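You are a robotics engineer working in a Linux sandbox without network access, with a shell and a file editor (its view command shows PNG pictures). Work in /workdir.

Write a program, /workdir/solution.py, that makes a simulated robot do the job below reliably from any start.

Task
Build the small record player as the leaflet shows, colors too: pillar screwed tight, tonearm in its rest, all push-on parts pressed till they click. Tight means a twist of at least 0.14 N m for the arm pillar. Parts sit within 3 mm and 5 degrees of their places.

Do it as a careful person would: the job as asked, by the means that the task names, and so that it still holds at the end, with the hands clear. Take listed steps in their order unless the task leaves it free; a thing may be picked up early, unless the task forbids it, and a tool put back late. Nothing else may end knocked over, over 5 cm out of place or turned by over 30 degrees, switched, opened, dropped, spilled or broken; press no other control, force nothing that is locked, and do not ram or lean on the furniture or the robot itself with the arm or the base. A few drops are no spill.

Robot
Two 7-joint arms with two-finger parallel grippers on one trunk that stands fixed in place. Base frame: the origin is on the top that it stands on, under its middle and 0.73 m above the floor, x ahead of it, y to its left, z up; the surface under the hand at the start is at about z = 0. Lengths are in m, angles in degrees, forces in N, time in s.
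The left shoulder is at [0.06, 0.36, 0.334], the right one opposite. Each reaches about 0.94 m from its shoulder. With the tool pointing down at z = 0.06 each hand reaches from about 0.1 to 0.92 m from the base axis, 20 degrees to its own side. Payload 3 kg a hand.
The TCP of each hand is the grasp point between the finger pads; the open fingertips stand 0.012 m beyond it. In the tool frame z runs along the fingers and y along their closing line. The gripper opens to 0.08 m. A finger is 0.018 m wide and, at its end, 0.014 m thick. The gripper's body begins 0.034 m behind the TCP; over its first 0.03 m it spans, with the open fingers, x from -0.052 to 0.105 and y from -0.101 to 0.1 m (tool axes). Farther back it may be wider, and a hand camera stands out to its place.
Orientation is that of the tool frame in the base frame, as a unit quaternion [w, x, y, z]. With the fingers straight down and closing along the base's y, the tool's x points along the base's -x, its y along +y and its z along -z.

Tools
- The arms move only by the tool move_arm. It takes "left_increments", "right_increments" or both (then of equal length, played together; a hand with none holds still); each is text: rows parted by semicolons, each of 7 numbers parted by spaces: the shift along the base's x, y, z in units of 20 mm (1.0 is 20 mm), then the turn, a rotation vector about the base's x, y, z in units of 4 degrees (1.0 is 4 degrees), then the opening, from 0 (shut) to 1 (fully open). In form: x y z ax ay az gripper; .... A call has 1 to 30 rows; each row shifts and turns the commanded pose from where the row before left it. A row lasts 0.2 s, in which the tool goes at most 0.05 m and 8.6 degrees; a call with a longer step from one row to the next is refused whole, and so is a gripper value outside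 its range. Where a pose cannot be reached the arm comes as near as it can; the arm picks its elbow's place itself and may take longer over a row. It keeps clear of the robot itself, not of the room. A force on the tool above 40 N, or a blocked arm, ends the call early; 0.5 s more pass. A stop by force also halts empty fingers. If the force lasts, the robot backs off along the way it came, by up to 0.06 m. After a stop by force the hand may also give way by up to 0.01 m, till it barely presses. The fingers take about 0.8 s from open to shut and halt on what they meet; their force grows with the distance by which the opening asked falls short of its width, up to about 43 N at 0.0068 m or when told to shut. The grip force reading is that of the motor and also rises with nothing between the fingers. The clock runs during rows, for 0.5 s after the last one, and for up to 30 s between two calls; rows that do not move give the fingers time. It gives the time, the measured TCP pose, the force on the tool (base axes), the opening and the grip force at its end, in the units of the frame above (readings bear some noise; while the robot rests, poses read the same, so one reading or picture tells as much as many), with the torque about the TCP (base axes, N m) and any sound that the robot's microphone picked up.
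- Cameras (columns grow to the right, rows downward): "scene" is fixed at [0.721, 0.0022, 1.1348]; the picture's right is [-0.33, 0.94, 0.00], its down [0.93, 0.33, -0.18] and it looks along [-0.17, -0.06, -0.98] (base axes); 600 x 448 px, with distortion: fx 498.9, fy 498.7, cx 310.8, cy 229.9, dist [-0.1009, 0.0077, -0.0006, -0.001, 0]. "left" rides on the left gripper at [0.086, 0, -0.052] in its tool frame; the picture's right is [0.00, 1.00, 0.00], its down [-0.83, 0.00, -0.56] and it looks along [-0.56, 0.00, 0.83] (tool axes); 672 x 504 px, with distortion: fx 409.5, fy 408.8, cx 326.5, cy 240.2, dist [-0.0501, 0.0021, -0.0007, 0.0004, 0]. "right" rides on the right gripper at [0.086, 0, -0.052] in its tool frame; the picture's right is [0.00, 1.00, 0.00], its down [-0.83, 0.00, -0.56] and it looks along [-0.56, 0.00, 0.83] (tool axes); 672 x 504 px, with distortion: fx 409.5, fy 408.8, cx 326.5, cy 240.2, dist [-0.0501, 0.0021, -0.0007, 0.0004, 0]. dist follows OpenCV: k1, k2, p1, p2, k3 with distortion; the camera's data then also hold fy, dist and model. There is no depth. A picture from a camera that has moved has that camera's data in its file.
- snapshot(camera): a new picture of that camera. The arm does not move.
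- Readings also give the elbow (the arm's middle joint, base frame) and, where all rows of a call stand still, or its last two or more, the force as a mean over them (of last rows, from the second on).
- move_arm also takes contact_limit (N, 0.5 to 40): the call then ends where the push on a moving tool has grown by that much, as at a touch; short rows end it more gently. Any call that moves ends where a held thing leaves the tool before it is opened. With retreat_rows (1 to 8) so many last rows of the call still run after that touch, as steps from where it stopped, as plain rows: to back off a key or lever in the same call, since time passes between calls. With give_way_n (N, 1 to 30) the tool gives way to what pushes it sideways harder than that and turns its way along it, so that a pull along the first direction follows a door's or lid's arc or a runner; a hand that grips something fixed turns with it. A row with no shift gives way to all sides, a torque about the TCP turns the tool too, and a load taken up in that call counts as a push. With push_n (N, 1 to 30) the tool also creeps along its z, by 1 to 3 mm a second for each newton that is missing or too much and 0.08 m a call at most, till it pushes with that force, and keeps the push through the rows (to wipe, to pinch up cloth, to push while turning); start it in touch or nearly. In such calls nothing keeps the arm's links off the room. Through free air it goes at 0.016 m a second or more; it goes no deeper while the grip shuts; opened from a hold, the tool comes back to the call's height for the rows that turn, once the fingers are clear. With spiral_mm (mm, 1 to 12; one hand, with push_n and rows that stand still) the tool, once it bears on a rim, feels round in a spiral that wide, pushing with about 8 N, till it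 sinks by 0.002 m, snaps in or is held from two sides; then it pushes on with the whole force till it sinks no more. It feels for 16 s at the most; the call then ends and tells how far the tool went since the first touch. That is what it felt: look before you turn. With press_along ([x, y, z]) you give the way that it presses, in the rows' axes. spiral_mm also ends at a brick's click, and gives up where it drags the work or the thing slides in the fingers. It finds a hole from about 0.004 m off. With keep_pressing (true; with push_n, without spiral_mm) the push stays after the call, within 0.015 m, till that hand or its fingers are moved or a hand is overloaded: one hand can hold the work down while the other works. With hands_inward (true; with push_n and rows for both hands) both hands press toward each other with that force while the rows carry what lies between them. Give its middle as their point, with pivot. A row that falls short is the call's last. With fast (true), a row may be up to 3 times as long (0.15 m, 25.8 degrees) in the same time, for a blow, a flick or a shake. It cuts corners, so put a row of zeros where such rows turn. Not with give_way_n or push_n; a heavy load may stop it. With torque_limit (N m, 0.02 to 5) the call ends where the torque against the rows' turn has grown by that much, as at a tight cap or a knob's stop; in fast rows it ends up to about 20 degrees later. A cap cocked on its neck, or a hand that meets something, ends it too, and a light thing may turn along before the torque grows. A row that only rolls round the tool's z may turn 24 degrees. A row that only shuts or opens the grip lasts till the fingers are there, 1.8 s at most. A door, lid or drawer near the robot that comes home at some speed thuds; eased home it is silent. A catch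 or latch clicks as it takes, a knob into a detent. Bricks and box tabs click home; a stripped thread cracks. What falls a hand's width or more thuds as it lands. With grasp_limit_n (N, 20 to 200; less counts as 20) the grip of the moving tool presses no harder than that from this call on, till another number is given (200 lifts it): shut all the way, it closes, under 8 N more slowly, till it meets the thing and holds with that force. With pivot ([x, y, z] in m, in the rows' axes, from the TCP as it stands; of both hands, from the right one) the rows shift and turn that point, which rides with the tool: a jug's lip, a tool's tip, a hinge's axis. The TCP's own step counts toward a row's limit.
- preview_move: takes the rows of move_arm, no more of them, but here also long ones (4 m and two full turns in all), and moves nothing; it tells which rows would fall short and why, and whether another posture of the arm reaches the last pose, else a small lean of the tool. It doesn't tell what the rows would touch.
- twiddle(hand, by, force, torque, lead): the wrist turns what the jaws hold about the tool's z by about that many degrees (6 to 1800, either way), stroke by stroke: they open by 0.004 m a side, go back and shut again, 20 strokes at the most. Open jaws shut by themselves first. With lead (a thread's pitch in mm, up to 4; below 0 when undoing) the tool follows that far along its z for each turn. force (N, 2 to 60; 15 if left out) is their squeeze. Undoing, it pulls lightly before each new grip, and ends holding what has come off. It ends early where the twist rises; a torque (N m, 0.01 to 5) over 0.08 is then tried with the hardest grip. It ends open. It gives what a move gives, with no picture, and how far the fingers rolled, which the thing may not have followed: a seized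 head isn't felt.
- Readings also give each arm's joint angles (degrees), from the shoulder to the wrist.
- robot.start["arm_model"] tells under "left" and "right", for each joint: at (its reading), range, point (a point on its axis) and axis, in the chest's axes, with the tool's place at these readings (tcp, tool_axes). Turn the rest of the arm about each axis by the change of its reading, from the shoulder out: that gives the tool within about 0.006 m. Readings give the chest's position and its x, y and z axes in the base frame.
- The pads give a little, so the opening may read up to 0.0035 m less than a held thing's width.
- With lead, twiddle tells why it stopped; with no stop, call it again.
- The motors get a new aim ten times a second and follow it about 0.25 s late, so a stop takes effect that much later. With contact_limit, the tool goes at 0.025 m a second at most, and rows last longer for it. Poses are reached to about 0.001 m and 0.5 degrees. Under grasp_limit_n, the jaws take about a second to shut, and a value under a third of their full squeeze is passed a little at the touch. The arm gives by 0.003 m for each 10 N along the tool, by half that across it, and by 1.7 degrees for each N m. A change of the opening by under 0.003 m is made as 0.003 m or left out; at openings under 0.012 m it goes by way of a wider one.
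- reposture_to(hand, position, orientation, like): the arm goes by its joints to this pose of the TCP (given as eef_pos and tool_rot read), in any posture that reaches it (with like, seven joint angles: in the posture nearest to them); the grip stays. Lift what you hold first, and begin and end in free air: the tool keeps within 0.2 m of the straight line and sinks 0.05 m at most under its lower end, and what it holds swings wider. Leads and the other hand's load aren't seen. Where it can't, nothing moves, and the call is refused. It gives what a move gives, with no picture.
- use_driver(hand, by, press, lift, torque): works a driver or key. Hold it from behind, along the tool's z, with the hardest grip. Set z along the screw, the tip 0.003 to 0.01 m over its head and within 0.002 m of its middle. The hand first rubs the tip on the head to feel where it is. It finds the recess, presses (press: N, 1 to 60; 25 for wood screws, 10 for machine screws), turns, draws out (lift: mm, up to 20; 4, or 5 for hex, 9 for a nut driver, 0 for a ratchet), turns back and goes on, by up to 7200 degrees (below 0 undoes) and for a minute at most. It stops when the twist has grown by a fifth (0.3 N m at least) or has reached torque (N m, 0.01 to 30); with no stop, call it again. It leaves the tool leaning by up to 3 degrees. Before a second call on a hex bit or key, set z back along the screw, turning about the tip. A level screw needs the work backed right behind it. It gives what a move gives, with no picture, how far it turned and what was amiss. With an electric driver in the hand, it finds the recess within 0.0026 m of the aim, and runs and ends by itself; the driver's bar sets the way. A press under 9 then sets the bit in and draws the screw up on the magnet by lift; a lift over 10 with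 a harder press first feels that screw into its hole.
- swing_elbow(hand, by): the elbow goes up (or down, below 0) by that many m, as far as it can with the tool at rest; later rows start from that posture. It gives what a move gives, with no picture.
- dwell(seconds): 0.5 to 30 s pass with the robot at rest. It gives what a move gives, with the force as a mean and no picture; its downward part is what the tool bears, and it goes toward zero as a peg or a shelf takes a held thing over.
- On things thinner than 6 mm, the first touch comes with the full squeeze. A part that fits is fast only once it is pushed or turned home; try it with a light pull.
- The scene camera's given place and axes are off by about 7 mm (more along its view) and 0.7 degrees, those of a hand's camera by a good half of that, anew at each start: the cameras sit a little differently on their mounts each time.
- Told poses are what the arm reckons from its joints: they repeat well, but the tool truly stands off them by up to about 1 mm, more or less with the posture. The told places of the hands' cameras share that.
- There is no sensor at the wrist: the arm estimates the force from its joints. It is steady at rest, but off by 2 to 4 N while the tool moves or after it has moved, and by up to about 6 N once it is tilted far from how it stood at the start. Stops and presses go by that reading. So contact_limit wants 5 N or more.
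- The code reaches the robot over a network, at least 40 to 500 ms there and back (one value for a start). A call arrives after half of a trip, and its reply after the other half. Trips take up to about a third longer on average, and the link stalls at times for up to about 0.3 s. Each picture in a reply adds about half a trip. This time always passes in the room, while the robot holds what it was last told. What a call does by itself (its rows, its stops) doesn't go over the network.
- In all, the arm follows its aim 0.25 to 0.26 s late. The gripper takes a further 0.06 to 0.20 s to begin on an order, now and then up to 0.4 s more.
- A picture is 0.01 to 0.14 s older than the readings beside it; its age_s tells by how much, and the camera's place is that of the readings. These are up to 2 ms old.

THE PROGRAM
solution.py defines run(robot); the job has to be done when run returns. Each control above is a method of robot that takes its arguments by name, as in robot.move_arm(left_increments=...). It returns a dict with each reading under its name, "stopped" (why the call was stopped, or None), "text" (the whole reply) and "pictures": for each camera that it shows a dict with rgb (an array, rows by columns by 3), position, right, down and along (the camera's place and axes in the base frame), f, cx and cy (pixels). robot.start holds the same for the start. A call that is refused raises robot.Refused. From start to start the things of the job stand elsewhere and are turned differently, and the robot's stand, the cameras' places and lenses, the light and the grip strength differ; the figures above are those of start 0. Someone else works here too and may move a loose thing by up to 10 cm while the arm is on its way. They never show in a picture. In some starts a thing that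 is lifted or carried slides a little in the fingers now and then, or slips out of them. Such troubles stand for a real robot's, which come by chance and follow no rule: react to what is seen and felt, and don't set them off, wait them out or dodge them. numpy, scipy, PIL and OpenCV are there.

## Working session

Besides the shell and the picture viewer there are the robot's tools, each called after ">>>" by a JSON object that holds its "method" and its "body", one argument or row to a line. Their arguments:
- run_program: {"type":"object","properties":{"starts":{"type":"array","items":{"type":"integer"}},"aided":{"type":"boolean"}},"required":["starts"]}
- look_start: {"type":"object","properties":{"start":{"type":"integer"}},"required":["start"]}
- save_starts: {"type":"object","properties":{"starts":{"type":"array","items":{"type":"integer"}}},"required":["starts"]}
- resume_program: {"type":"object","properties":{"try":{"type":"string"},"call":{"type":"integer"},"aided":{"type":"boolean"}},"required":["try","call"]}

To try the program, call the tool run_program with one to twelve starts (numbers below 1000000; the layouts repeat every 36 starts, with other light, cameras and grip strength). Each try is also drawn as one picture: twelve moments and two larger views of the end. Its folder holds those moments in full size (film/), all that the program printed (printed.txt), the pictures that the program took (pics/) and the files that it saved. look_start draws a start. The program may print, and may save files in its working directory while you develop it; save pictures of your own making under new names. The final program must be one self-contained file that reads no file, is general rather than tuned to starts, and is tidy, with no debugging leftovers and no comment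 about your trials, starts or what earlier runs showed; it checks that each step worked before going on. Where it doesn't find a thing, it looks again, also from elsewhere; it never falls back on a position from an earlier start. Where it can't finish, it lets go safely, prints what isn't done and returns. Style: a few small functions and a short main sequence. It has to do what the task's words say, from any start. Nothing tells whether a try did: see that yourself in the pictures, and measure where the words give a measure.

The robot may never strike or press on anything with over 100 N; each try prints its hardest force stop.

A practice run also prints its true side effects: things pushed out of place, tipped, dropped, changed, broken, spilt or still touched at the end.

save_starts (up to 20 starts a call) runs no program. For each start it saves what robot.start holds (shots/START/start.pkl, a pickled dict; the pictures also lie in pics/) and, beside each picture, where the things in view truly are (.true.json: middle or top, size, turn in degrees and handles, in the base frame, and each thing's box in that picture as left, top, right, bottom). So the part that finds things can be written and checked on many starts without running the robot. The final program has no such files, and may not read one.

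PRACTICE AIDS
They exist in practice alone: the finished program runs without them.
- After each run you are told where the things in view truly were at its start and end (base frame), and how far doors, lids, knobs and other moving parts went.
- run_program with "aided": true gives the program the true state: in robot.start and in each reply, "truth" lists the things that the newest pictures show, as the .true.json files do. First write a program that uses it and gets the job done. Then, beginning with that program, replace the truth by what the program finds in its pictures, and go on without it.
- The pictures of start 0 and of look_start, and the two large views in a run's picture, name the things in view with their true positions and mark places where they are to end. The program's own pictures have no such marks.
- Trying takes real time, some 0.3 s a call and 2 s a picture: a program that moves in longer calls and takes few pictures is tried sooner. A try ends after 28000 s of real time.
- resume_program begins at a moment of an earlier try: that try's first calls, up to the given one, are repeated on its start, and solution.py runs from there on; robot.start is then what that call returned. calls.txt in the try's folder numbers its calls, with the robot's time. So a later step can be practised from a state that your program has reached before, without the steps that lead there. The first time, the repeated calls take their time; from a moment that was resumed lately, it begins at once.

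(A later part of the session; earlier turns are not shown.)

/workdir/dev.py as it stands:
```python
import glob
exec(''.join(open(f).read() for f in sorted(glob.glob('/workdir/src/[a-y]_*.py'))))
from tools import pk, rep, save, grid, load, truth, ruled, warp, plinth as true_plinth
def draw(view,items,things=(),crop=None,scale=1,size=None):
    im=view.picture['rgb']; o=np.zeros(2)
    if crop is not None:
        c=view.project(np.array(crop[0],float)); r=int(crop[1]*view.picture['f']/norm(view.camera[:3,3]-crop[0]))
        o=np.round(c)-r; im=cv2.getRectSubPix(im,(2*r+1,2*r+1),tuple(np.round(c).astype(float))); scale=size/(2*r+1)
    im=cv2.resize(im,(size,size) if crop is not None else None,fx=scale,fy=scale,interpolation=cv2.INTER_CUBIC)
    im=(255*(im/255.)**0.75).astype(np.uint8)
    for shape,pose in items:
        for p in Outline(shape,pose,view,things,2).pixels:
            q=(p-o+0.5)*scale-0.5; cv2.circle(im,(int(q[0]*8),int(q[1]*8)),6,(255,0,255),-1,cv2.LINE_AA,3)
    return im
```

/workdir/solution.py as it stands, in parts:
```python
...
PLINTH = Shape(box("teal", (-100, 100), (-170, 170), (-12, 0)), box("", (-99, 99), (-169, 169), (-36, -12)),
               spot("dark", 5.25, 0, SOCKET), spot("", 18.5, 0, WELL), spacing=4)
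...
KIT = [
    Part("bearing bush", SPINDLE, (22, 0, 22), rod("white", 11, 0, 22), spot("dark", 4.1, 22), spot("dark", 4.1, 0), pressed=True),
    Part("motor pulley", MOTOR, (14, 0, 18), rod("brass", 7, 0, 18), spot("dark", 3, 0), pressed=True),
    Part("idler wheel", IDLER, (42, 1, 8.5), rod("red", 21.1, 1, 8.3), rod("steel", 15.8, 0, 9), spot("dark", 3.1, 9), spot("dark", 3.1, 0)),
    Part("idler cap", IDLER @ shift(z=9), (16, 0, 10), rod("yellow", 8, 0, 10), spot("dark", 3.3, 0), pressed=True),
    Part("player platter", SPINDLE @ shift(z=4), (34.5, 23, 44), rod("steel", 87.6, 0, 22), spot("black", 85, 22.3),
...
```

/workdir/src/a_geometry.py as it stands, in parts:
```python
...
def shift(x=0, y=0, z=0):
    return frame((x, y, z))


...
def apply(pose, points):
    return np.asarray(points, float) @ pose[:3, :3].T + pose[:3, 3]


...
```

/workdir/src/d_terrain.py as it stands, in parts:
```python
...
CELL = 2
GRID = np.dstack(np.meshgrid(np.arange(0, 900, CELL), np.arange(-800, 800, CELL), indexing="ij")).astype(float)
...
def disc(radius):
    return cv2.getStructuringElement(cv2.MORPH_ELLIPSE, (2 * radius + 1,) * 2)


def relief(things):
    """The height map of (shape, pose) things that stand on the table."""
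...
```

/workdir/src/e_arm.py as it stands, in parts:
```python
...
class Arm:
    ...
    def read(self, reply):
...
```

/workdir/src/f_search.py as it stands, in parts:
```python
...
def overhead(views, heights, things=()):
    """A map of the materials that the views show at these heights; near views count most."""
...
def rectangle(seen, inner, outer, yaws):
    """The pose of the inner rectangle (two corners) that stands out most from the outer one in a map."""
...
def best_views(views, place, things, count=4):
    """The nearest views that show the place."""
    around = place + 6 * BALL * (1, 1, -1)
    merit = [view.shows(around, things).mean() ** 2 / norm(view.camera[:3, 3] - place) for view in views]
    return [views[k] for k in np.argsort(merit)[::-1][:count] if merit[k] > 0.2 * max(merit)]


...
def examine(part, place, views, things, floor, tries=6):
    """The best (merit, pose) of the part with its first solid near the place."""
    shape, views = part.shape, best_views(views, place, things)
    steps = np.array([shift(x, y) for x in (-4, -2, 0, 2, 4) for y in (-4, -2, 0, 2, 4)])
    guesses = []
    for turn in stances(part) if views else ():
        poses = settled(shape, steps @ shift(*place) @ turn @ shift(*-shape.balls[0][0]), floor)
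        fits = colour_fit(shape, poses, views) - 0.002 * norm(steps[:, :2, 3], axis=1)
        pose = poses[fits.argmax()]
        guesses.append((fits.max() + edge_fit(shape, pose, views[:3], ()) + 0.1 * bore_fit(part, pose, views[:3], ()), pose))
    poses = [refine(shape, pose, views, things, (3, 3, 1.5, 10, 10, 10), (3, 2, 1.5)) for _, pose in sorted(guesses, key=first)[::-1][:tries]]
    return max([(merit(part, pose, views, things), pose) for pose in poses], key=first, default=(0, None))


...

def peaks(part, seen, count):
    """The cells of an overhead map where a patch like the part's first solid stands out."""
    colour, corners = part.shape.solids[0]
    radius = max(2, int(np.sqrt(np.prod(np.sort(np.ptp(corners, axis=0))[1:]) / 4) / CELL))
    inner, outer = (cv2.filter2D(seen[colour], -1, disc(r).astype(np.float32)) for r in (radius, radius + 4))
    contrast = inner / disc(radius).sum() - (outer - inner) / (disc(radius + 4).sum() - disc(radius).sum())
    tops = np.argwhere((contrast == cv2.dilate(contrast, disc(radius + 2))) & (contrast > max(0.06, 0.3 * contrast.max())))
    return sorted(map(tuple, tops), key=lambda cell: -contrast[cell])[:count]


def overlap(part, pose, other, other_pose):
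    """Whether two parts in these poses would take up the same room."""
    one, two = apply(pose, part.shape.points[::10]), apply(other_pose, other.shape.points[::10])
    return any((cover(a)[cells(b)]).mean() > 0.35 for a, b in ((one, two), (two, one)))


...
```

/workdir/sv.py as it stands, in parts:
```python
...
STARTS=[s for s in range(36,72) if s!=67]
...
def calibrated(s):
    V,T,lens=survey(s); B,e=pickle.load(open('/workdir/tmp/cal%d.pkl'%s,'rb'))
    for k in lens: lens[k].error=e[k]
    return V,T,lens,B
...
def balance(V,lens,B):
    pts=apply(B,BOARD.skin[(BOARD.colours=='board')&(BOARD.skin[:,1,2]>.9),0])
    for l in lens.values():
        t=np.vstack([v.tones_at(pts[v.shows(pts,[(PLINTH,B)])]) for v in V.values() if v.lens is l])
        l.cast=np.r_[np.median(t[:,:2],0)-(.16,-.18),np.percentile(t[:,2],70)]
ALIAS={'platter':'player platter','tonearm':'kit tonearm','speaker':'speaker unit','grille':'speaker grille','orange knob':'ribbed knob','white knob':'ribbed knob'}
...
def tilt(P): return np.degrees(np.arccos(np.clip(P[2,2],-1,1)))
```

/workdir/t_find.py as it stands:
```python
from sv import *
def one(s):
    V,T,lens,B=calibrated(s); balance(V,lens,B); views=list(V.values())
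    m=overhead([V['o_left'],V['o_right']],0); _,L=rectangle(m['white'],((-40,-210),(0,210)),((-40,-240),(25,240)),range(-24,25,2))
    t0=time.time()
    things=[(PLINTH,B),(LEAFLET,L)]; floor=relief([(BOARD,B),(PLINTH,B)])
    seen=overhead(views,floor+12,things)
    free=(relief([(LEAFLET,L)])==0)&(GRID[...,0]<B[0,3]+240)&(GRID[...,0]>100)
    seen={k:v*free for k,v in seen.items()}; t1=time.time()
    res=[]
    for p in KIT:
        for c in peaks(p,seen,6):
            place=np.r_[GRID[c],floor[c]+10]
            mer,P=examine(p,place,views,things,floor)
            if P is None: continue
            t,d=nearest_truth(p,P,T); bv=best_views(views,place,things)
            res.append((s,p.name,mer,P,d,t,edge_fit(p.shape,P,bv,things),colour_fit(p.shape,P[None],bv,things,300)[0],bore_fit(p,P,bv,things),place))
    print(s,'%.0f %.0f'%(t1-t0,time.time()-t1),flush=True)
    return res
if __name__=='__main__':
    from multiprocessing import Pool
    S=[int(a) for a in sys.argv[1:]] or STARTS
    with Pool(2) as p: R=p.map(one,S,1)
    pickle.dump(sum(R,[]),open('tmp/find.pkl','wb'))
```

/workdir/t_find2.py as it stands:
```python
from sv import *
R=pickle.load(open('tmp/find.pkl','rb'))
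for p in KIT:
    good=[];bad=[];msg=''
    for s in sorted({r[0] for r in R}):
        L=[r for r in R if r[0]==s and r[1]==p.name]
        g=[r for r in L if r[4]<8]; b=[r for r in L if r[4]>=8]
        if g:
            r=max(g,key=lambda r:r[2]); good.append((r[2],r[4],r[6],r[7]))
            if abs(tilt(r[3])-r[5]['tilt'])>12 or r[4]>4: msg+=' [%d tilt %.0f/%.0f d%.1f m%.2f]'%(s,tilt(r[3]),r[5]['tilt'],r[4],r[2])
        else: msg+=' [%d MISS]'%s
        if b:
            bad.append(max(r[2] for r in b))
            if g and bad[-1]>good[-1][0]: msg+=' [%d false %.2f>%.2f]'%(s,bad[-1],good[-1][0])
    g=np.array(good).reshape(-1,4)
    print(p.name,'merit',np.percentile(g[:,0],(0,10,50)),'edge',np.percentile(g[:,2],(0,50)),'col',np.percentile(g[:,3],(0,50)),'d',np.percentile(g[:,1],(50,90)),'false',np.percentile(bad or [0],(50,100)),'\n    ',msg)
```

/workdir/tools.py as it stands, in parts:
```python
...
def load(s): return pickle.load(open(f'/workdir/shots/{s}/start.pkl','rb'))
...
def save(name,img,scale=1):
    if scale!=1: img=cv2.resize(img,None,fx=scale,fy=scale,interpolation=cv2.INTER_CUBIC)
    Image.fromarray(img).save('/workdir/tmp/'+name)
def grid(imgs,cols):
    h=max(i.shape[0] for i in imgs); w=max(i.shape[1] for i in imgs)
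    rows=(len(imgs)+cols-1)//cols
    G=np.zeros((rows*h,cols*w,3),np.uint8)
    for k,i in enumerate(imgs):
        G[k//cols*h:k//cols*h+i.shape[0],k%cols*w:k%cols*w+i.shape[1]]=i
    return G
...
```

```bash
cd /workdir && cat >> sv.py <<'EOF'
import os
def scene(s):
    V,T,lens,B=calibrated(s); balance(V,lens,B); views=list(V.values())
    m=overhead([V['o_left'],V['o_right']],0); _,L=rectangle(m['white'],((-40,-210),(0,210)),((-40,-240),(25,240)),range(-24,25,2))
    things=[(PLINTH,B),(LEAFLET,L)]; floor=relief([(BOARD,B),(PLINTH,B)])
    f='/workdir/tmp/seen%d.pkl'%s
    if not os.path.exists(f): pickle.dump({k:v.astype(np.float16) for k,v in overhead(views,floor+12,things).items()},open(f,'wb'))
    free=(relief([(LEAFLET,L)])==0)&(GRID[...,0]<B[0,3]+240)&(GRID[...,0]>100)
    seen={k:v.astype(np.float32)*free for k,v in pickle.load(open(f,'rb')).items()}
    return V,T,B,L,views,things,floor,seen
EOF
cat > t_peak.py <<'EOF'
from sv import *
def one(s):
    V,T,B,L,views,things,floor,seen=scene(s); out={}
    for p in KIT:
        C=[np.array(t['centre'][:2])*1000 for t in T if t['name']==ALIAS.get(p.name,p.name)]
        lim=68+10*0 if p.name=='tonearm' else 18
        pk_=peaks(p,seen,40); d=[min([norm(GRID[c]-k) for k in C] or [99]) for c in pk_]
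        if p.name=='tonearm': d=[abs(x-72) for x in d]; lim=10
        r=[i for i,x in enumerate(d) if x<lim]
        out[p.name]=('%d:%.0f'%(r[0],d[r[0]]) if r else '-') if C else '?'
    return out
if __name__=='__main__':
    from multiprocessing import Pool
    with Pool(2) as p: R=p.map(one,STARTS,1)
    print(STARTS)
    for p in KIT: print('%-14s'%p.name,' '.join(r[p.name] for r in R))
    ims=[]
    for s in (38,39):
        V,T,B,L,views,things,floor,seen=scene(s)
        for a in (('white','steel','black'),('brass','yellow','red')): ims.append((np.dstack([seen[k] for k in a]).clip(0,1)*255).astype(np.uint8)[50:400])
    save('a.png',grid(ims,2),1)
EOF
export OMP_NUM_THREADS=1 OPENBLAS_NUM_THREADS=1; time python t_peak.py
```

```text
[36, 37, 38, 39, 40, 41, 42, 43, 44, 45, 46, 47, 48, 49, 50, 51, 52, 53, 54, 55, 56, 57, 58, 59, 60, 61, 62, 63, 64, 65, 66, 68, 69, 70, 71]
bearing bush   1:7 4:4 14:3 13:1 14:9 16:8 14:4 8:6 2:6 16:4 - 8:7 0:5 11:6 3:5 13:4 3:7 6:5 5:4 4:4 7:5 18:10 8:7 12:1 4:10 16:2 12:3 14:9 15:6 3:8 8:6 10:7 8:10 11:8 1:7
motor pulley   4:2 0:3 1:3 1:1 0:9 0:2 0:2 0:2 0:4 1:5 0:3 0:4 0:9 0:4 4:4 0:2 0:1 0:6 3:5 0:2 0:3 0:3 0:2 1:6 0:2 0:4 0:2 0:1 0:4 0:6 0:3 2:2 0:3 0:5 2:3
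idler wheel    11:0 11:1 10:2 7:16 6:1 6:1 - 10:0 11:1 11:2 7:1 - 7:1 10:2 8:2 - 11:18 8:10 10:11 8:16 11:16 11:1 9:2 11:2 7:4 7:2 7:1 10:9 12:2 9:0 11:1 10:1 5:2 12:17 7:1
idler cap      0:2 0:2 0:3 0:2 0:1 1:1 0:4 0:3 0:3 0:3 0:3 0:1 0:1 0:2 0:2 0:1 0:1 0:2 0:2 0:3 0:1 0:2 0:2 0:2 0:2 0:4 0:3 0:0 0:1 0:3 0:1 0:1 0:3 1:2 0:1
platter        0:3 0:11 0:1 0:1 0:4 0:6 0:5 0:3 0:10 0:3 0:5 0:3 0:4 0:3 0:1 0:11 0:7 0:1 0:3 0:5 0:3 0:3 0:5 0:1 0:1 0:1 0:3 0:5 0:4 0:3 0:3 0:4 0:3 0:6 0:3
record weight  0:9 0:1 0:0 0:7 0:6 0:1 0:2 0:2 0:1 0:2 0:3 0:1 0:1 0:2 0:1 0:1 0:1 0:2 0:1 0:2 0:1 0:6 0:1 0:2 0:2 0:9 0:8 0:5 0:4 0:1 0:4 0:3 0:7 0:6 0:1
arm rest       5:6 2:15 2:7 1:4 3:5 1:17 2:6 2:4 2:8 2:7 2:10 3:8 3:4 1:11 7:17 5:5 1:9 2:10 1:5 - 2:17 4:5 2:8 1:10 0:6 1:6 2:13 1:13 0:11 4:16 2:8 2:17 2:7 3:10 2:9
arm pillar     1:7 - - 1:13 - 0:10 0:9 0:10 1:12 - 1:10 0:10 0:5 0:12 - 0:13 0:10 0:9 0:12 0:5 0:5 0:10 0:7 0:11 1:11 - 0:14 1:13 0:13 - 0:10 0:12 0:4 0:14 0:10
tonearm        0:7 0:8 1:6 1:7 0:7 0:7 1:7 0:7 1:9 0:7 0:6 0:9 0:7 0:6 0:9 3:9 0:6 0:7 0:7 1:5 2:9 0:6 0:5 1:9 0:7 0:7 0:5 3:6 0:6 2:9 0:7 2:6 4:7 0:7 0:9
counterweight  0:2 0:1 0:1 0:2 0:1 0:1 0:1 0:2 0:1 0:1 0:1 0:1 0:2 0:1 0:2 0:2 0:1 0:0 4:1 0:1 0:2 0:1 2:1 0:1 0:1 0:1 0:2 0:1 1:1 0:0 0:0 0:2 10:1 0:1 0:0
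pivot cap      0:1 0:1 0:0 0:2 0:1 0:2 0:3 0:0 0:1 0:1 0:1 0:1 0:1 0:2 0:1 0:1 0:7 0:1 0:5 0:1 0:5 0:1 0:2 0:1 0:1 0:0 0:1 0:1 0:0 0:0 0:0 0:1 0:1 0:1 0:1
speaker        0:5 3:7 7:9 0:6 2:4 12:12 1:8 0:8 1:11 0:11 2:10 0:9 2:13 2:12 3:7 7:9 4:7 0:8 1:9 7:7 2:5 9:16 1:0 0:12 0:6 1:7 2:8 0:16 2:8 0:14 7:4 1:4 7:12 1:1 1:2
orange knob    0:6 0:5 2:6 0:7 1:9 0:4 1:5 0:6 0:5 0:8 0:5 0:8 0:5 0:11 0:7 0:6 0:4 0:6 1:9 0:7 0:8 2:4 0:3 0:7 0:6 0:8 2:6 0:4 0:7 0:5 0:6 0:4 2:7 0:7 0:2
white knob     27:7 15:10 15:10 4:7 12:9 24:8 6:8 15:8 22:6 13:8 11:9 11:7 12:8 17:8 12:10 8:6 5:8 24:6 21:9 10:11 16:8 5:8 14:11 14:6 15:10 14:10 11:8 22:9 18:9 9:7 5:7 13:10 7:9 6:9 18:9
grille         0:6 1:0 0:6 0:4 9:4 0:2 1:6 2:9 0:3 0:6 7:3 1:4 0:3 1:7 0:1 0:5 3:4 0:4 0:7 7:5 0:2 10:4 1:8 0:8 1:6 0:1 0:3 0:6 23:1 0:3 0:3 0:2 4:4 1:3 1:6
real	1m38.629s
user	3m1.422s
sys	0m3.803s
```

View /workdir/tmp/a.png

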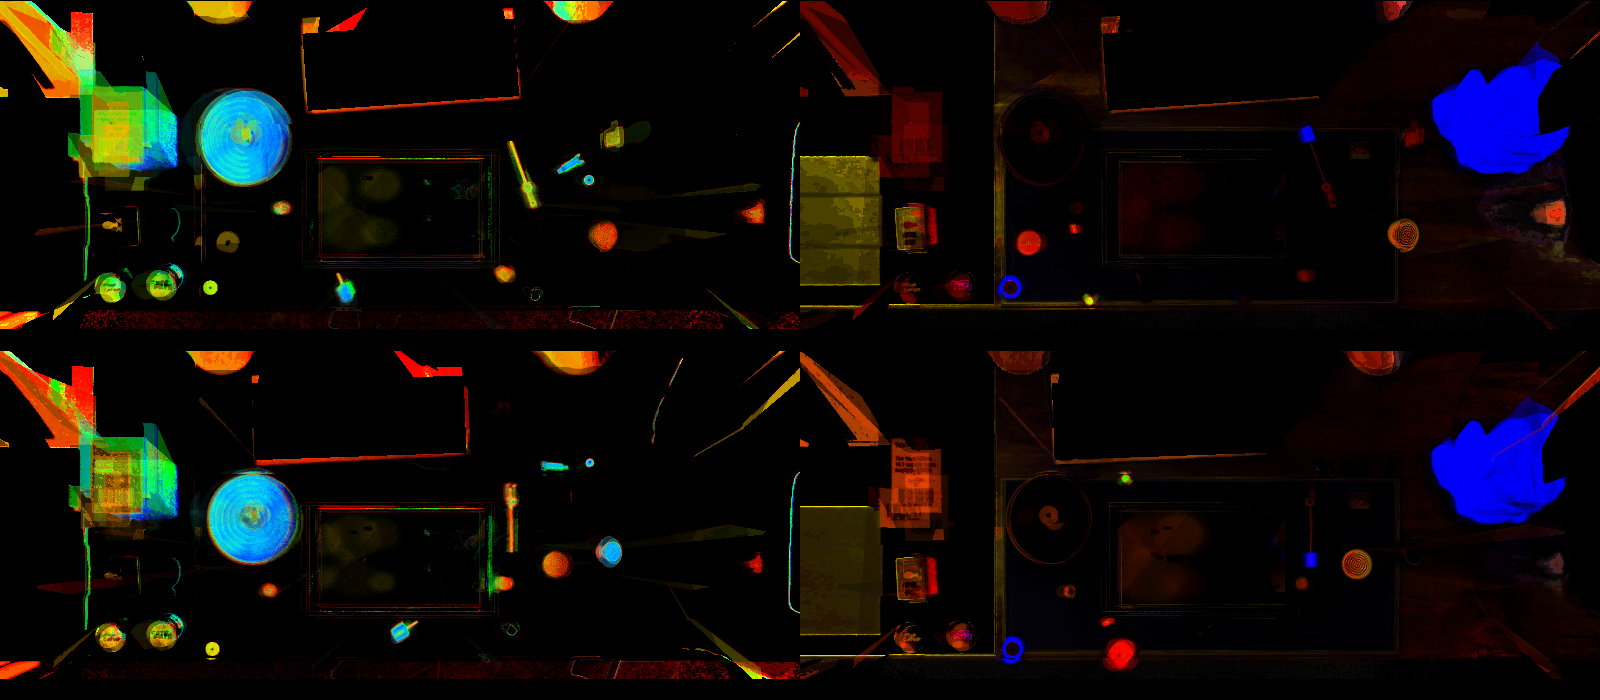

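```bash
cd /workdir && rm -f tmp/*.png tmp/seen*.pkl && python - <<'EOF'
s=open('src/f_search.py').read()
old=s[s.index('def peaks'):s.index('def overlap')]
new='''def peaks(part, seen, allowed, count):
    """The cells of an overhead map where a patch like the part's first solid stands out from the ground."""
    shape, radius = part.shape, int(np.sqrt(np.prod(np.sort(np.ptp(part.shape.solids[0][1], axis=0))[1:]) / 4) / CELL)
    colours = shape.colours[(norm(shape.skin[:, 0] - shape.balls[0][0], axis=1) < shape.balls[0][1] + 1) & (shape.colours != "")]
    inner, ring = disc(radius) / disc(radius).sum(), disc(radius + 9) - np.pad(disc(radius + 4), 5)
    own = sum(np.sqrt(np.abs(cv2.filter2D(seen[name], -1, inner)) * (colours == name).mean()) for name in set(colours))
    contrast = own ** 2 * cv2.filter2D(sum(seen[name] for name in NAMES[:GROUNDS]), -1, ring / ring.sum()) ** 2 * allowed
    tops = np.argwhere((contrast == cv2.dilate(contrast, disc(radius + 2))) & (contrast > max(0.05, 0.25 * contrast.max())))
    return sorted(map(tuple, tops), key=lambda cell: -contrast[cell])[:count]


'''
s=s.replace(old,new); open('src/f_search.py','w').write(s)
s=open('sv.py').read()
s=s.replace("floor+12","floor+16").replace("free=(relief([(LEAFLET,L)])==0)&(GRID[...,0]<B[0,3]+240)&(GRID[...,0]>100)","free=(cv2.dilate(relief([(LEAFLET,L)]),disc(4))==0)&(abs(GRID-B[:2,3]+(45,0))<(265,620)).all(-1)").replace("v.astype(np.float32)*free","v.astype(np.float32)").replace("floor,seen\n","floor,seen,free\n")
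open('sv.py','w').write(s)
s=open('t_peak.py').read()
s=s.replace("floor,seen=","floor,seen,free=").replace("peaks(p,seen,40)","peaks(p,seen,free,40)").replace("else 18","else 22").replace("lim=10","lim=15")
s=s[:s.index("    ims=[]")]
open('t_peak.py','w').write(s)
EOF
export OMP_NUM_THREADS=1 OPENBLAS_NUM_THREADS=1; time python t_peak.py
```

```text
[36, 37, 38, 39, 40, 41, 42, 43, 44, 45, 46, 47, 48, 49, 50, 51, 52, 53, 54, 55, 56, 57, 58, 59, 60, 61, 62, 63, 64, 65, 66, 68, 69, 70, 71]
bearing bush   1:1 0:4 0:1 0:1 1:2 1:7 0:3 0:4 1:2 1:3 4:4 1:1 1:3 1:1 0:4 1:4 1:1 0:3 0:2 0:3 0:2 1:4 0:2 2:2 1:13 1:3 0:0 1:4 1:2 1:6 0:4 0:2 1:4 1:2 0:9
motor pulley   0:4 0:4 0:1 0:4 0:6 0:4 0:2 0:1 0:6 1:4 0:6 0:6 0:9 0:1 0:6 0:3 0:2 0:6 0:13 0:4 0:3 0:2 0:2 0:6 0:4 0:5 1:8 0:2 0:3 0:9 0:5 1:2 0:4 0:8 0:6
idler wheel    0:4 4:2 0:6 0:6 0:5 0:5 0:8 0:4 0:2 0:7 0:5 0:6 0:4 0:6 0:5 0:9 0:8 0:4 0:5 0:4 0:5 0:4 0:4 0:8 0:5 0:7 0:2 0:6 0:3 0:3 0:3 0:7 0:4 0:6 0:2
idler cap      0:4 0:4 0:6 0:4 0:4 0:1 0:7 0:4 0:4 0:7 0:4 0:5 0:5 0:4 0:6 0:4 0:3 0:5 0:4 0:6 0:3 0:4 0:4 0:7 0:6 0:5 0:6 0:6 0:1 0:8 0:5 0:1 0:3 0:2 0:5
platter        0:1 0:4 0:5 0:1 0:3 0:1 0:5 0:1 0:2 0:1 0:1 0:1 0:5 0:1 0:1 0:3 0:2 0:1 0:3 0:1 0:1 0:1 0:1 0:3 0:3 0:1 0:1 0:1 0:4 0:1 0:1 0:1 0:3 0:3 0:1
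record weight  0:2 0:1 0:0 0:1 0:3 0:1 0:2 0:1 0:1 0:4 0:3 0:1 0:1 0:2 0:1 0:1 0:1 0:0 0:1 0:2 0:3 0:0 0:4 0:1 0:6 0:1 0:1 0:1 0:1 0:1 0:2 0:0 0:1 0:3 0:1
arm rest       1:8 2:13 2:6 2:9 1:11 1:15 1:6 2:4 2:9 1:5 2:12 2:8 2:9 0:7 2:12 2:9 1:8 1:6 1:7 2:21 1:19 2:13 0:6 1:7 0:5 1:6 1:9 2:7 1:8 1:18 2:5 2:13 1:17 2:12 2:7
arm pillar     0:10 0:13 0:12 0:15 5:12 0:14 0:14 0:11 0:14 0:13 0:14 0:13 0:9 0:13 0:18 0:13 3:11 0:11 0:11 1:13 0:14 0:10 1:13 0:9 0:12 - 0:12 0:14 0:11 0:15 0:13 0:12 0:9 0:14 0:13
tonearm        0:1 0:4 0:0 0:1 0:1 0:1 0:1 0:1 0:1 0:1 1:4 0:1 0:1 0:2 0:1 0:5 0:0 0:1 0:1 0:3 0:1 0:2 0:3 0:1 0:1 0:1 0:1 0:0 0:2 0:7 0:1 0:0 0:1 0:1 0:3
counterweight  0:5 0:1 0:2 0:5 0:2 0:5 0:3 0:4 0:3 0:4 0:4 0:3 0:0 0:1 0:2 0:3 0:3 1:2 5:3 0:3 0:2 0:1 2:4 0:2 1:3 0:3 0:4 0:2 3:5 1:2 0:0 1:4 4:4 0:1 0:4
pivot cap      0:1 0:5 0:4 0:2 0:3 0:2 0:7 0:4 0:2 0:1 0:1 0:5 0:5 0:4 0:4 0:4 0:11 0:1 0:7 0:5 0:7 0:3 0:2 0:3 0:5 0:0 0:6 0:1 0:2 0:4 0:4 0:5 0:5 0:6 0:5
speaker        0:4 0:5 6:8 0:4 0:4 5:11 0:4 0:6 0:8 0:7 0:6 0:6 1:20 0:7 0:10 0:10 0:5 0:6 0:4 0:6 0:3 0:12 0:0 0:6 0:4 0:7 0:5 1:12 0:10 0:10 0:4 0:4 0:12 0:3 0:4
orange knob    0:2 0:4 0:3 0:0 0:6 0:3 0:5 0:3 0:1 0:3 0:1 0:3 0:2 0:5 0:3 0:3 0:2 0:2 0:6 0:7 0:3 0:3 0:1 0:2 0:3 0:3 0:3 0:2 0:2 0:4 0:2 0:2 0:3 0:7 0:1
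white knob     0:3 1:9 1:3 1:3 0:4 0:4 1:4 1:4 0:2 0:3 0:6 0:3 0:1 0:3 1:3 0:3 0:2 1:2 1:4 1:7 1:4 0:4 1:4 0:4 0:5 0:4 1:4 0:3 0:3 0:1 1:3 1:6 0:5 0:3 1:3
grille         0:4 0:0 0:1 0:4 0:1 0:4 0:2 1:4 0:3 0:3 0:5 0:4 0:3 0:2 0:1 0:2 0:1 0:2 0:2 0:1 0:1 1:0 0:4 0:4 0:1 0:1 0:0 0:1 6:4 0:1 0:3 0:1 0:2 0:1 0:2
real	1m31.237s
user	2m52.507s
sys	0m2.977s
```

```bash
cd /workdir && python - <<'EOF'
s=open('src/f_search.py').read()
s=s.replace("steps = np.array([shift(x, y) for x in (-4, -2, 0, 2, 4) for y in (-4, -2, 0, 2, 4)])","steps = np.array([shift(x, y) for x in range(-9, 10, 3) for y in range(-9, 10, 3) if np.hypot(x, y) < 10])")
open('src/f_search.py','w').write(s)
s=open('t_find.py').read()
a=s.index("    V,T,lens,B"); b=s.index("    res=[]")
s=s[:a]+"    t0=time.time(); V,T,B,L,views,things,floor,seen,free=scene(s); t1=time.time()\n"+s[b:].replace("peaks(p,seen,6)","peaks(p,seen,free,4)")
open('t_find.py','w').write(s)
s=open('t_find2.py').read()
s=s.replace("abs(tilt(r[3])-r[5]['tilt'])>12","abs(tilt(r[3])-r[5]['tilt'])>12 and not (p.name in SYM and abs(180-tilt(r[3])-r[5]['tilt'])<12)").replace("R=pickle","SYM=('bearing bush','idler wheel','record weight','counterweight')\nR=pickle").replace("g=np.array(good).reshape(-1,4)","g=np.array(good or [[0]*4])")
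open('t_find2.py','w').write(s)
EOF
export OMP_NUM_THREADS=1 OPENBLAS_NUM_THREADS=1; time python t_find.py 2>&1 | tail -3 && python t_find2.py
```

```text
69 1 25
70 1 25
71 1 25
bearing bush merit [0.78 0.93 1.16] edge [0.37 0.59] col [0.5 0.8] d [0.9  1.51] false [0.75 0.85] 
      [46 MISS] [51 tilt 154/0 d3.5 m0.83]
motor pulley merit [0.78 0.79 0.91] edge [0.31 0.44] col [0.61 0.71] d [1.2  2.12] false [0.79 0.9 ] 
      [54 tilt 65/90 d5.5 m0.91] [57 false 0.85>0.79] [62 false 0.83>0.79] [65 tilt 28/90 d6.7 m0.79] [65 false 0.81>0.79] [66 false 0.80>0.79] [71 tilt 58/81 d3.0 m0.89]
idler wheel merit [0.86 0.96 1.17] edge [0.36 0.66] col [0.55 0.77] d [1.13 2.42] false [0.36 0.48] 
      [37 MISS] [40 tilt 163/0 d3.4 m1.02] [60 tilt 167/0 d2.1 m0.86]
idler cap merit [0.77 0.88 0.99] edge [0.38 0.5 ] col [0.43 0.67] d [1.25 2.08] false [0.41 0.76] 
      [37 tilt 13/0 d0.8 m1.16] [53 tilt 14/0 d1.0 m1.16] [56 tilt 13/0 d0.9 m0.77] [57 tilt 19/0 d2.1 m1.03] [58 tilt 13/0 d1.2 m1.14] [59 tilt 15/0 d1.0 m0.99] [60 tilt 21/0 d1.4 m0.92] [62 tilt 15/0 d1.0 m0.86] [68 tilt 17/0 d2.8 m0.80] [69 tilt 12/0 d0.9 m1.06]
platter merit [0.79 0.79 1.07] edge [0.27 0.45] col [0.84 0.88] d [2.11 5.11] false [0.22 0.83] 
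      [39 MISS] [42 tilt 6/0 d6.2 m0.81] [46 MISS] [47 MISS] [48 tilt 7/0 d6.4 m0.79] [49 MISS] [50 MISS] [54 MISS] [56 MISS] [59 MISS] [61 MISS] [62 MISS] [64 tilt 6/0 d5.1 m0.79] [66 MISS] [68 MISS] [69 MISS] [71 MISS]
record weight merit [0.93 1.06 1.19] edge [0.43 0.59] col [0.68 0.88] d [1.86 3.  ] false [0.59 0.72] 
      [62 tilt 179/0 d4.2 m1.22]
arm rest merit [0.31 0.46 0.61] edge [0.11 0.28] col [0.34 0.55] d [2.03 5.96] false [0.63 0.69] 
      [36 false 0.59>0.58] [37 tilt 81/107 d6.7 m0.31] [37 false 0.61>0.31] [39 false 0.65>0.42] [40 tilt 57/90 d7.9 m0.50] [40 false 0.65>0.50] [41 MISS] [43 false 0.63>0.62] [49 tilt 90/90 d5.6 m0.63] [50 false 0.66>0.49] [51 false 0.61>0.60] [54 false 0.62>0.48] [55 MISS] [56 MISS] [57 MISS] [58 false 0.65>0.52] [59 false 0.63>0.55] [60 tilt 88/90 d5.7 m0.49] [60 false 0.64>0.49] [61 false 0.69>0.58] [65 MISS] [68 tilt 96/87 d6.5 m0.40] [68 false 0.66>0.40] [69 MISS] [70 MISS] [71 false 0.61>0.59]
arm pillar merit [0.61 0.63 0.78] edge [0.19 0.38] col [0.51 0.64] d [2.   3.73] false [0.67 0.75] 
      [36 tilt 85/90 d7.6 m0.78] [40 MISS] [42 MISS] [43 false 0.75>0.62] [45 MISS] [50 false 0.68>0.66] [51 tilt 91/90 d6.0 m0.78] [54 MISS] [55 MISS] [56 false 0.71>0.61] [58 MISS] [61 MISS] [69 false 0.64>0.63] [71 false 0.71>0.61]
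tonearm merit [0.47 0.66 0.91] edge [0.18 0.47] col [0.48 0.62] d [2.3  3.26] false [0.28 0.5 ] 
      [54 MISS] [68 tilt 5/0 d4.7 m0.47] [69 tilt 2/0 d4.0 m0.55]
counterweight merit [0.47 0.61 0.88] edge [0.24 0.56] col [0.26 0.48] d [1.16 3.37] false [0.73 0.85] 
      [36 false 0.82>0.80] [42 false 0.77>0.75] [48 tilt 135/0 d5.7 m0.59] [48 false 0.66>0.59] [51 tilt 55/0 d6.4 m0.59] [51 false 0.76>0.59] [54 MISS] [55 tilt 21/0 d0.9 m0.81] [56 tilt 21/0 d2.1 m0.70] [56 false 0.82>0.70] [57 tilt 162/0 d3.5 m0.71] [62 tilt 134/0 d2.8 m0.55] [62 false 0.85>0.55] [64 tilt 134/0 d4.5 m0.47] [64 false 0.70>0.47] [69 MISS]
pivot cap merit [0.84 0.94 1.04] edge [0.29 0.48] col [0.67 0.79] d [1.34 1.96] false [0.39 0.47] 
      [37 tilt 19/0 d0.9 m0.95] [38 tilt 18/0 d0.5 m1.05] [40 tilt 13/0 d0.4 m1.05] [41 tilt 16/0 d0.7 m1.01] [48 tilt 21/0 d0.9 m1.16] [50 tilt 21/0 d0.6 m1.06] [51 tilt 23/0 d0.7 m1.05] [52 tilt 25/0 d1.7 m1.04] [54 tilt 12/0 d1.6 m0.96] [55 tilt 18/0 d1.3 m1.02] [56 tilt 20/0 d1.9 m0.84] [58 tilt 20/0 d1.7 m1.01] [59 tilt 17/0 d1.2 m1.06] [60 tilt 21/0 d1.4 m1.05] [62 tilt 23/0 d1.6 m1.01] [64 tilt 13/0 d1.5 m0.96] [65 tilt 22/0 d2.2 m1.11] [66 tilt 23/0 d1.3 m1.06] [69 tilt 15/0 d1.5 m1.00] [70 tilt 23/0 d0.5 m1.07] [71 tilt 29/0 d1.8 m1.09]
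speaker merit [0.51 0.62 0.82] edge [0.22 0.39] col [0.46 0.71] d [3.56 6.83] false [0.55 0.78] 
      [36 tilt 23/35 d6.5 m0.51] [36 false 0.57>0.51] [38 MISS] [41 MISS] [43 tilt 22/0 d5.7 m0.75] [44 tilt 15/0 d4.4 m0.63] [45 tilt 18/0 d4.7 m0.66] [47 MISS] [48 MISS] [50 MISS] [51 tilt 24/0 d7.0 m0.68] [53 MISS] [55 tilt 17/0 d5.3 m0.82] [56 tilt 22/0 d6.7 m0.74] [57 MISS] [59 tilt 20/0 d6.0 m0.62] [62 tilt 22/0 d7.1 m0.72] [64 MISS] [65 MISS] [69 tilt 20/0 d7.0 m0.61] [71 tilt 19/0 d4.8 m0.95]
orange knob merit [0.91 1.06 1.2 ] edge [0.36 0.62] col [0.63 0.87] d [1.18 1.67] false [0.64 0.86] 
      [56 tilt 21/0 d2.1 m0.91]
white knob merit [0.94 1.03 1.14] edge [0.42 0.57] col [0.54 0.8 ] d [0.79 1.26] false [1.07 1.22] 
      [41 false 1.17>1.14] [42 false 1.16>1.06] [54 false 1.19>1.14] [55 false 1.22>1.18] [61 false 1.13>1.12] [69 false 0.98>0.95]
grille merit [0.54 0.59 0.79] edge [0.31 0.45] col [0.27 0.53] d [2.52 6.71] false [0.56 0.81] 
      [36 tilt 171/12 d1.4 m0.94] [37 tilt 169/0 d4.9 m0.72] [39 tilt 179/0 d2.2 m0.85] [41 tilt 179/0 d1.4 m1.02] [42 tilt 171/10 d0.7 m0.79] [43 MISS] [44 tilt 156/0 d7.1 m0.75] [45 tilt 172/12 d0.9 m0.79] [46 tilt 155/0 d6.2 m0.61] [47 tilt 179/0 d1.9 m1.18] [48 tilt 179/0 d0.5 m1.28] [49 tilt 150/11 d6.9 m0.57] [50 MISS] [51 MISS] [52 MISS] [53 MISS] [55 MISS] [57 tilt 24/10 d4.7 m0.54] [58 tilt 25/11 d4.1 m0.69] [59 tilt 171/11 d1.6 m0.78] [60 tilt 171/11 d1.1 m0.76] [61 tilt 27/0 d6.4 m0.76] [62 tilt 153/0 d3.8 m0.88] [63 MISS] [64 MISS] [65 tilt 155/0 d6.0 m0.85] [66 tilt 155/0 d4.3 m0.79] [68 MISS] [69 tilt 157/11 d4.0 m0.55] [70 tilt 24/0 d7.6 m0.66] [71 MISS]
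real	7m35.758s
user	14m37.227s
sys	0m3.317s
```

```bash
cd /workdir && cat > t_show.py <<'EOF'
from sv import *
R=pickle.load(open('tmp/find.pkl','rb'))
ims=[]
for a in sys.argv[1:]:
    s,name=a.split(':'); s=int(s); p=[k for k in KIT if name in k.name][0]
    V,T,B,L,views,things,floor,seen,free=scene(s)
    t=[t for t in T if t['name']==ALIAS.get(p.name,p.name)][0]; c=np.array(t['centre'])*1000
    C=[r for r in R if r[0]==s and r[1]==p.name]; r=min(C,key=lambda r:norm(r[9][:2]-c[:2]))
    print(a,t['centre'],t['tilt'],t['yaw'],'est',apply(r[3],p.shape.middle),round(tilt(r[3])),'peak',r[9],'m %.2f e %.2f c %.2f'%(r[2],r[6],r[7]))
    bv=best_views(views,r[9],things); bv=(bv*4)[:4]
    ims+=[draw(v,[(p.shape,r[3])],things,crop=(c,p.shape.reach*1.5+6),size=190) for v in bv]
save('a.png',grid(ims,8))
EOF
python t_show.py 39:platter 42:platter 47:speaker 43:speaker 50:grille 44:grille 55:rest 40:rest 42:pillar 54:pillar 69:counter 62:counter 71:pivot 60:"idler cap"
```

```text
39:platter [0.439, -0.297, 0.031] 0 90.0 est [ 437.39 -295.38   39.  ] 7 peak [ 438.   -298.     18.69] m 0.76 e 0.35 c 0.83
42:platter [0.459, -0.274, 0.031] 0 93.0 est [ 455.64 -271.45   35.61] 6 peak [ 454.   -274.     18.71] m 0.81 e 0.37 c 0.88
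47:speaker [0.573, 0.441, 0.013] 0 126.0 est [577.71 446.56  18.92] 33 peak [576. 446.  10.] m 0.77 e 0.30 c 0.79
43:speaker [0.549, 0.48, 0.013] 0 -176.0 est [547.14 477.94  18.  ] 22 peak [548. 486.  10.] m 0.75 e 0.30 c 0.74
50:grille [0.459, 0.345, 0.018] 0 132.0 est [457.31 347.43  27.55] 25 peak [460.   344.    19.05] m 0.81 e 0.41 c 0.67
44:grille [0.481, 0.425, 0.018] 0 -134.0 est [482.39 425.38  24.97] 156 peak [480.   422.    18.38] m 0.75 e 0.38 c 0.62
55:rest [0.335, 0.369, 0.013] 72 62.0 est [343.71 359.14  15.85] 85 peak [350.   354.    19.46] m 0.35 e 0.17 c 0.30
40:rest [0.355, 0.345, 0.017] 90 104.0 est [352.55 342.11  23.99] 57 peak [344. 342.  10.] m 0.50 e 0.17 c 0.54
42:pillar [0.717, 0.306, 0.023] 90 36.0 est [695.2  293.94  20.89] 93 peak [706.   298.    18.79] m 0.67 e 0.29 c 0.52
54:pillar [0.37, 0.14, 0.023] 90 -156.0 est [358.57 161.79  23.22] 91 peak [366.   150.    18.73] m 0.62 e 0.39 c 0.52
69:counter [0.452, 0.385, 0.007] 0 -163.0 est [521.59 379.02   9.41] 84 peak [522. 378.  10.] m 0.72 e 0.30 c 0.69
62:counter [0.668, 0.45, 0.007] 0 106.0 est [668.41 451.8    9.12] 134 peak [664. 448.  10.] m 0.55 e 0.25 c 0.49
71:pivot [0.705, 0.128, 0.016] 0 -177.0 est [703.59 127.31  16.9 ] 29 peak [700.   126.    19.35] m 1.09 e 0.49 c 0.84
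60:idler cap [0.605, -0.142, 0.014] 0 -1.0 est [ 604.32 -140.96   13.46] 21 peak [ 604.   -148.     18.18] m 0.92 e 0.40 c 0.71
```

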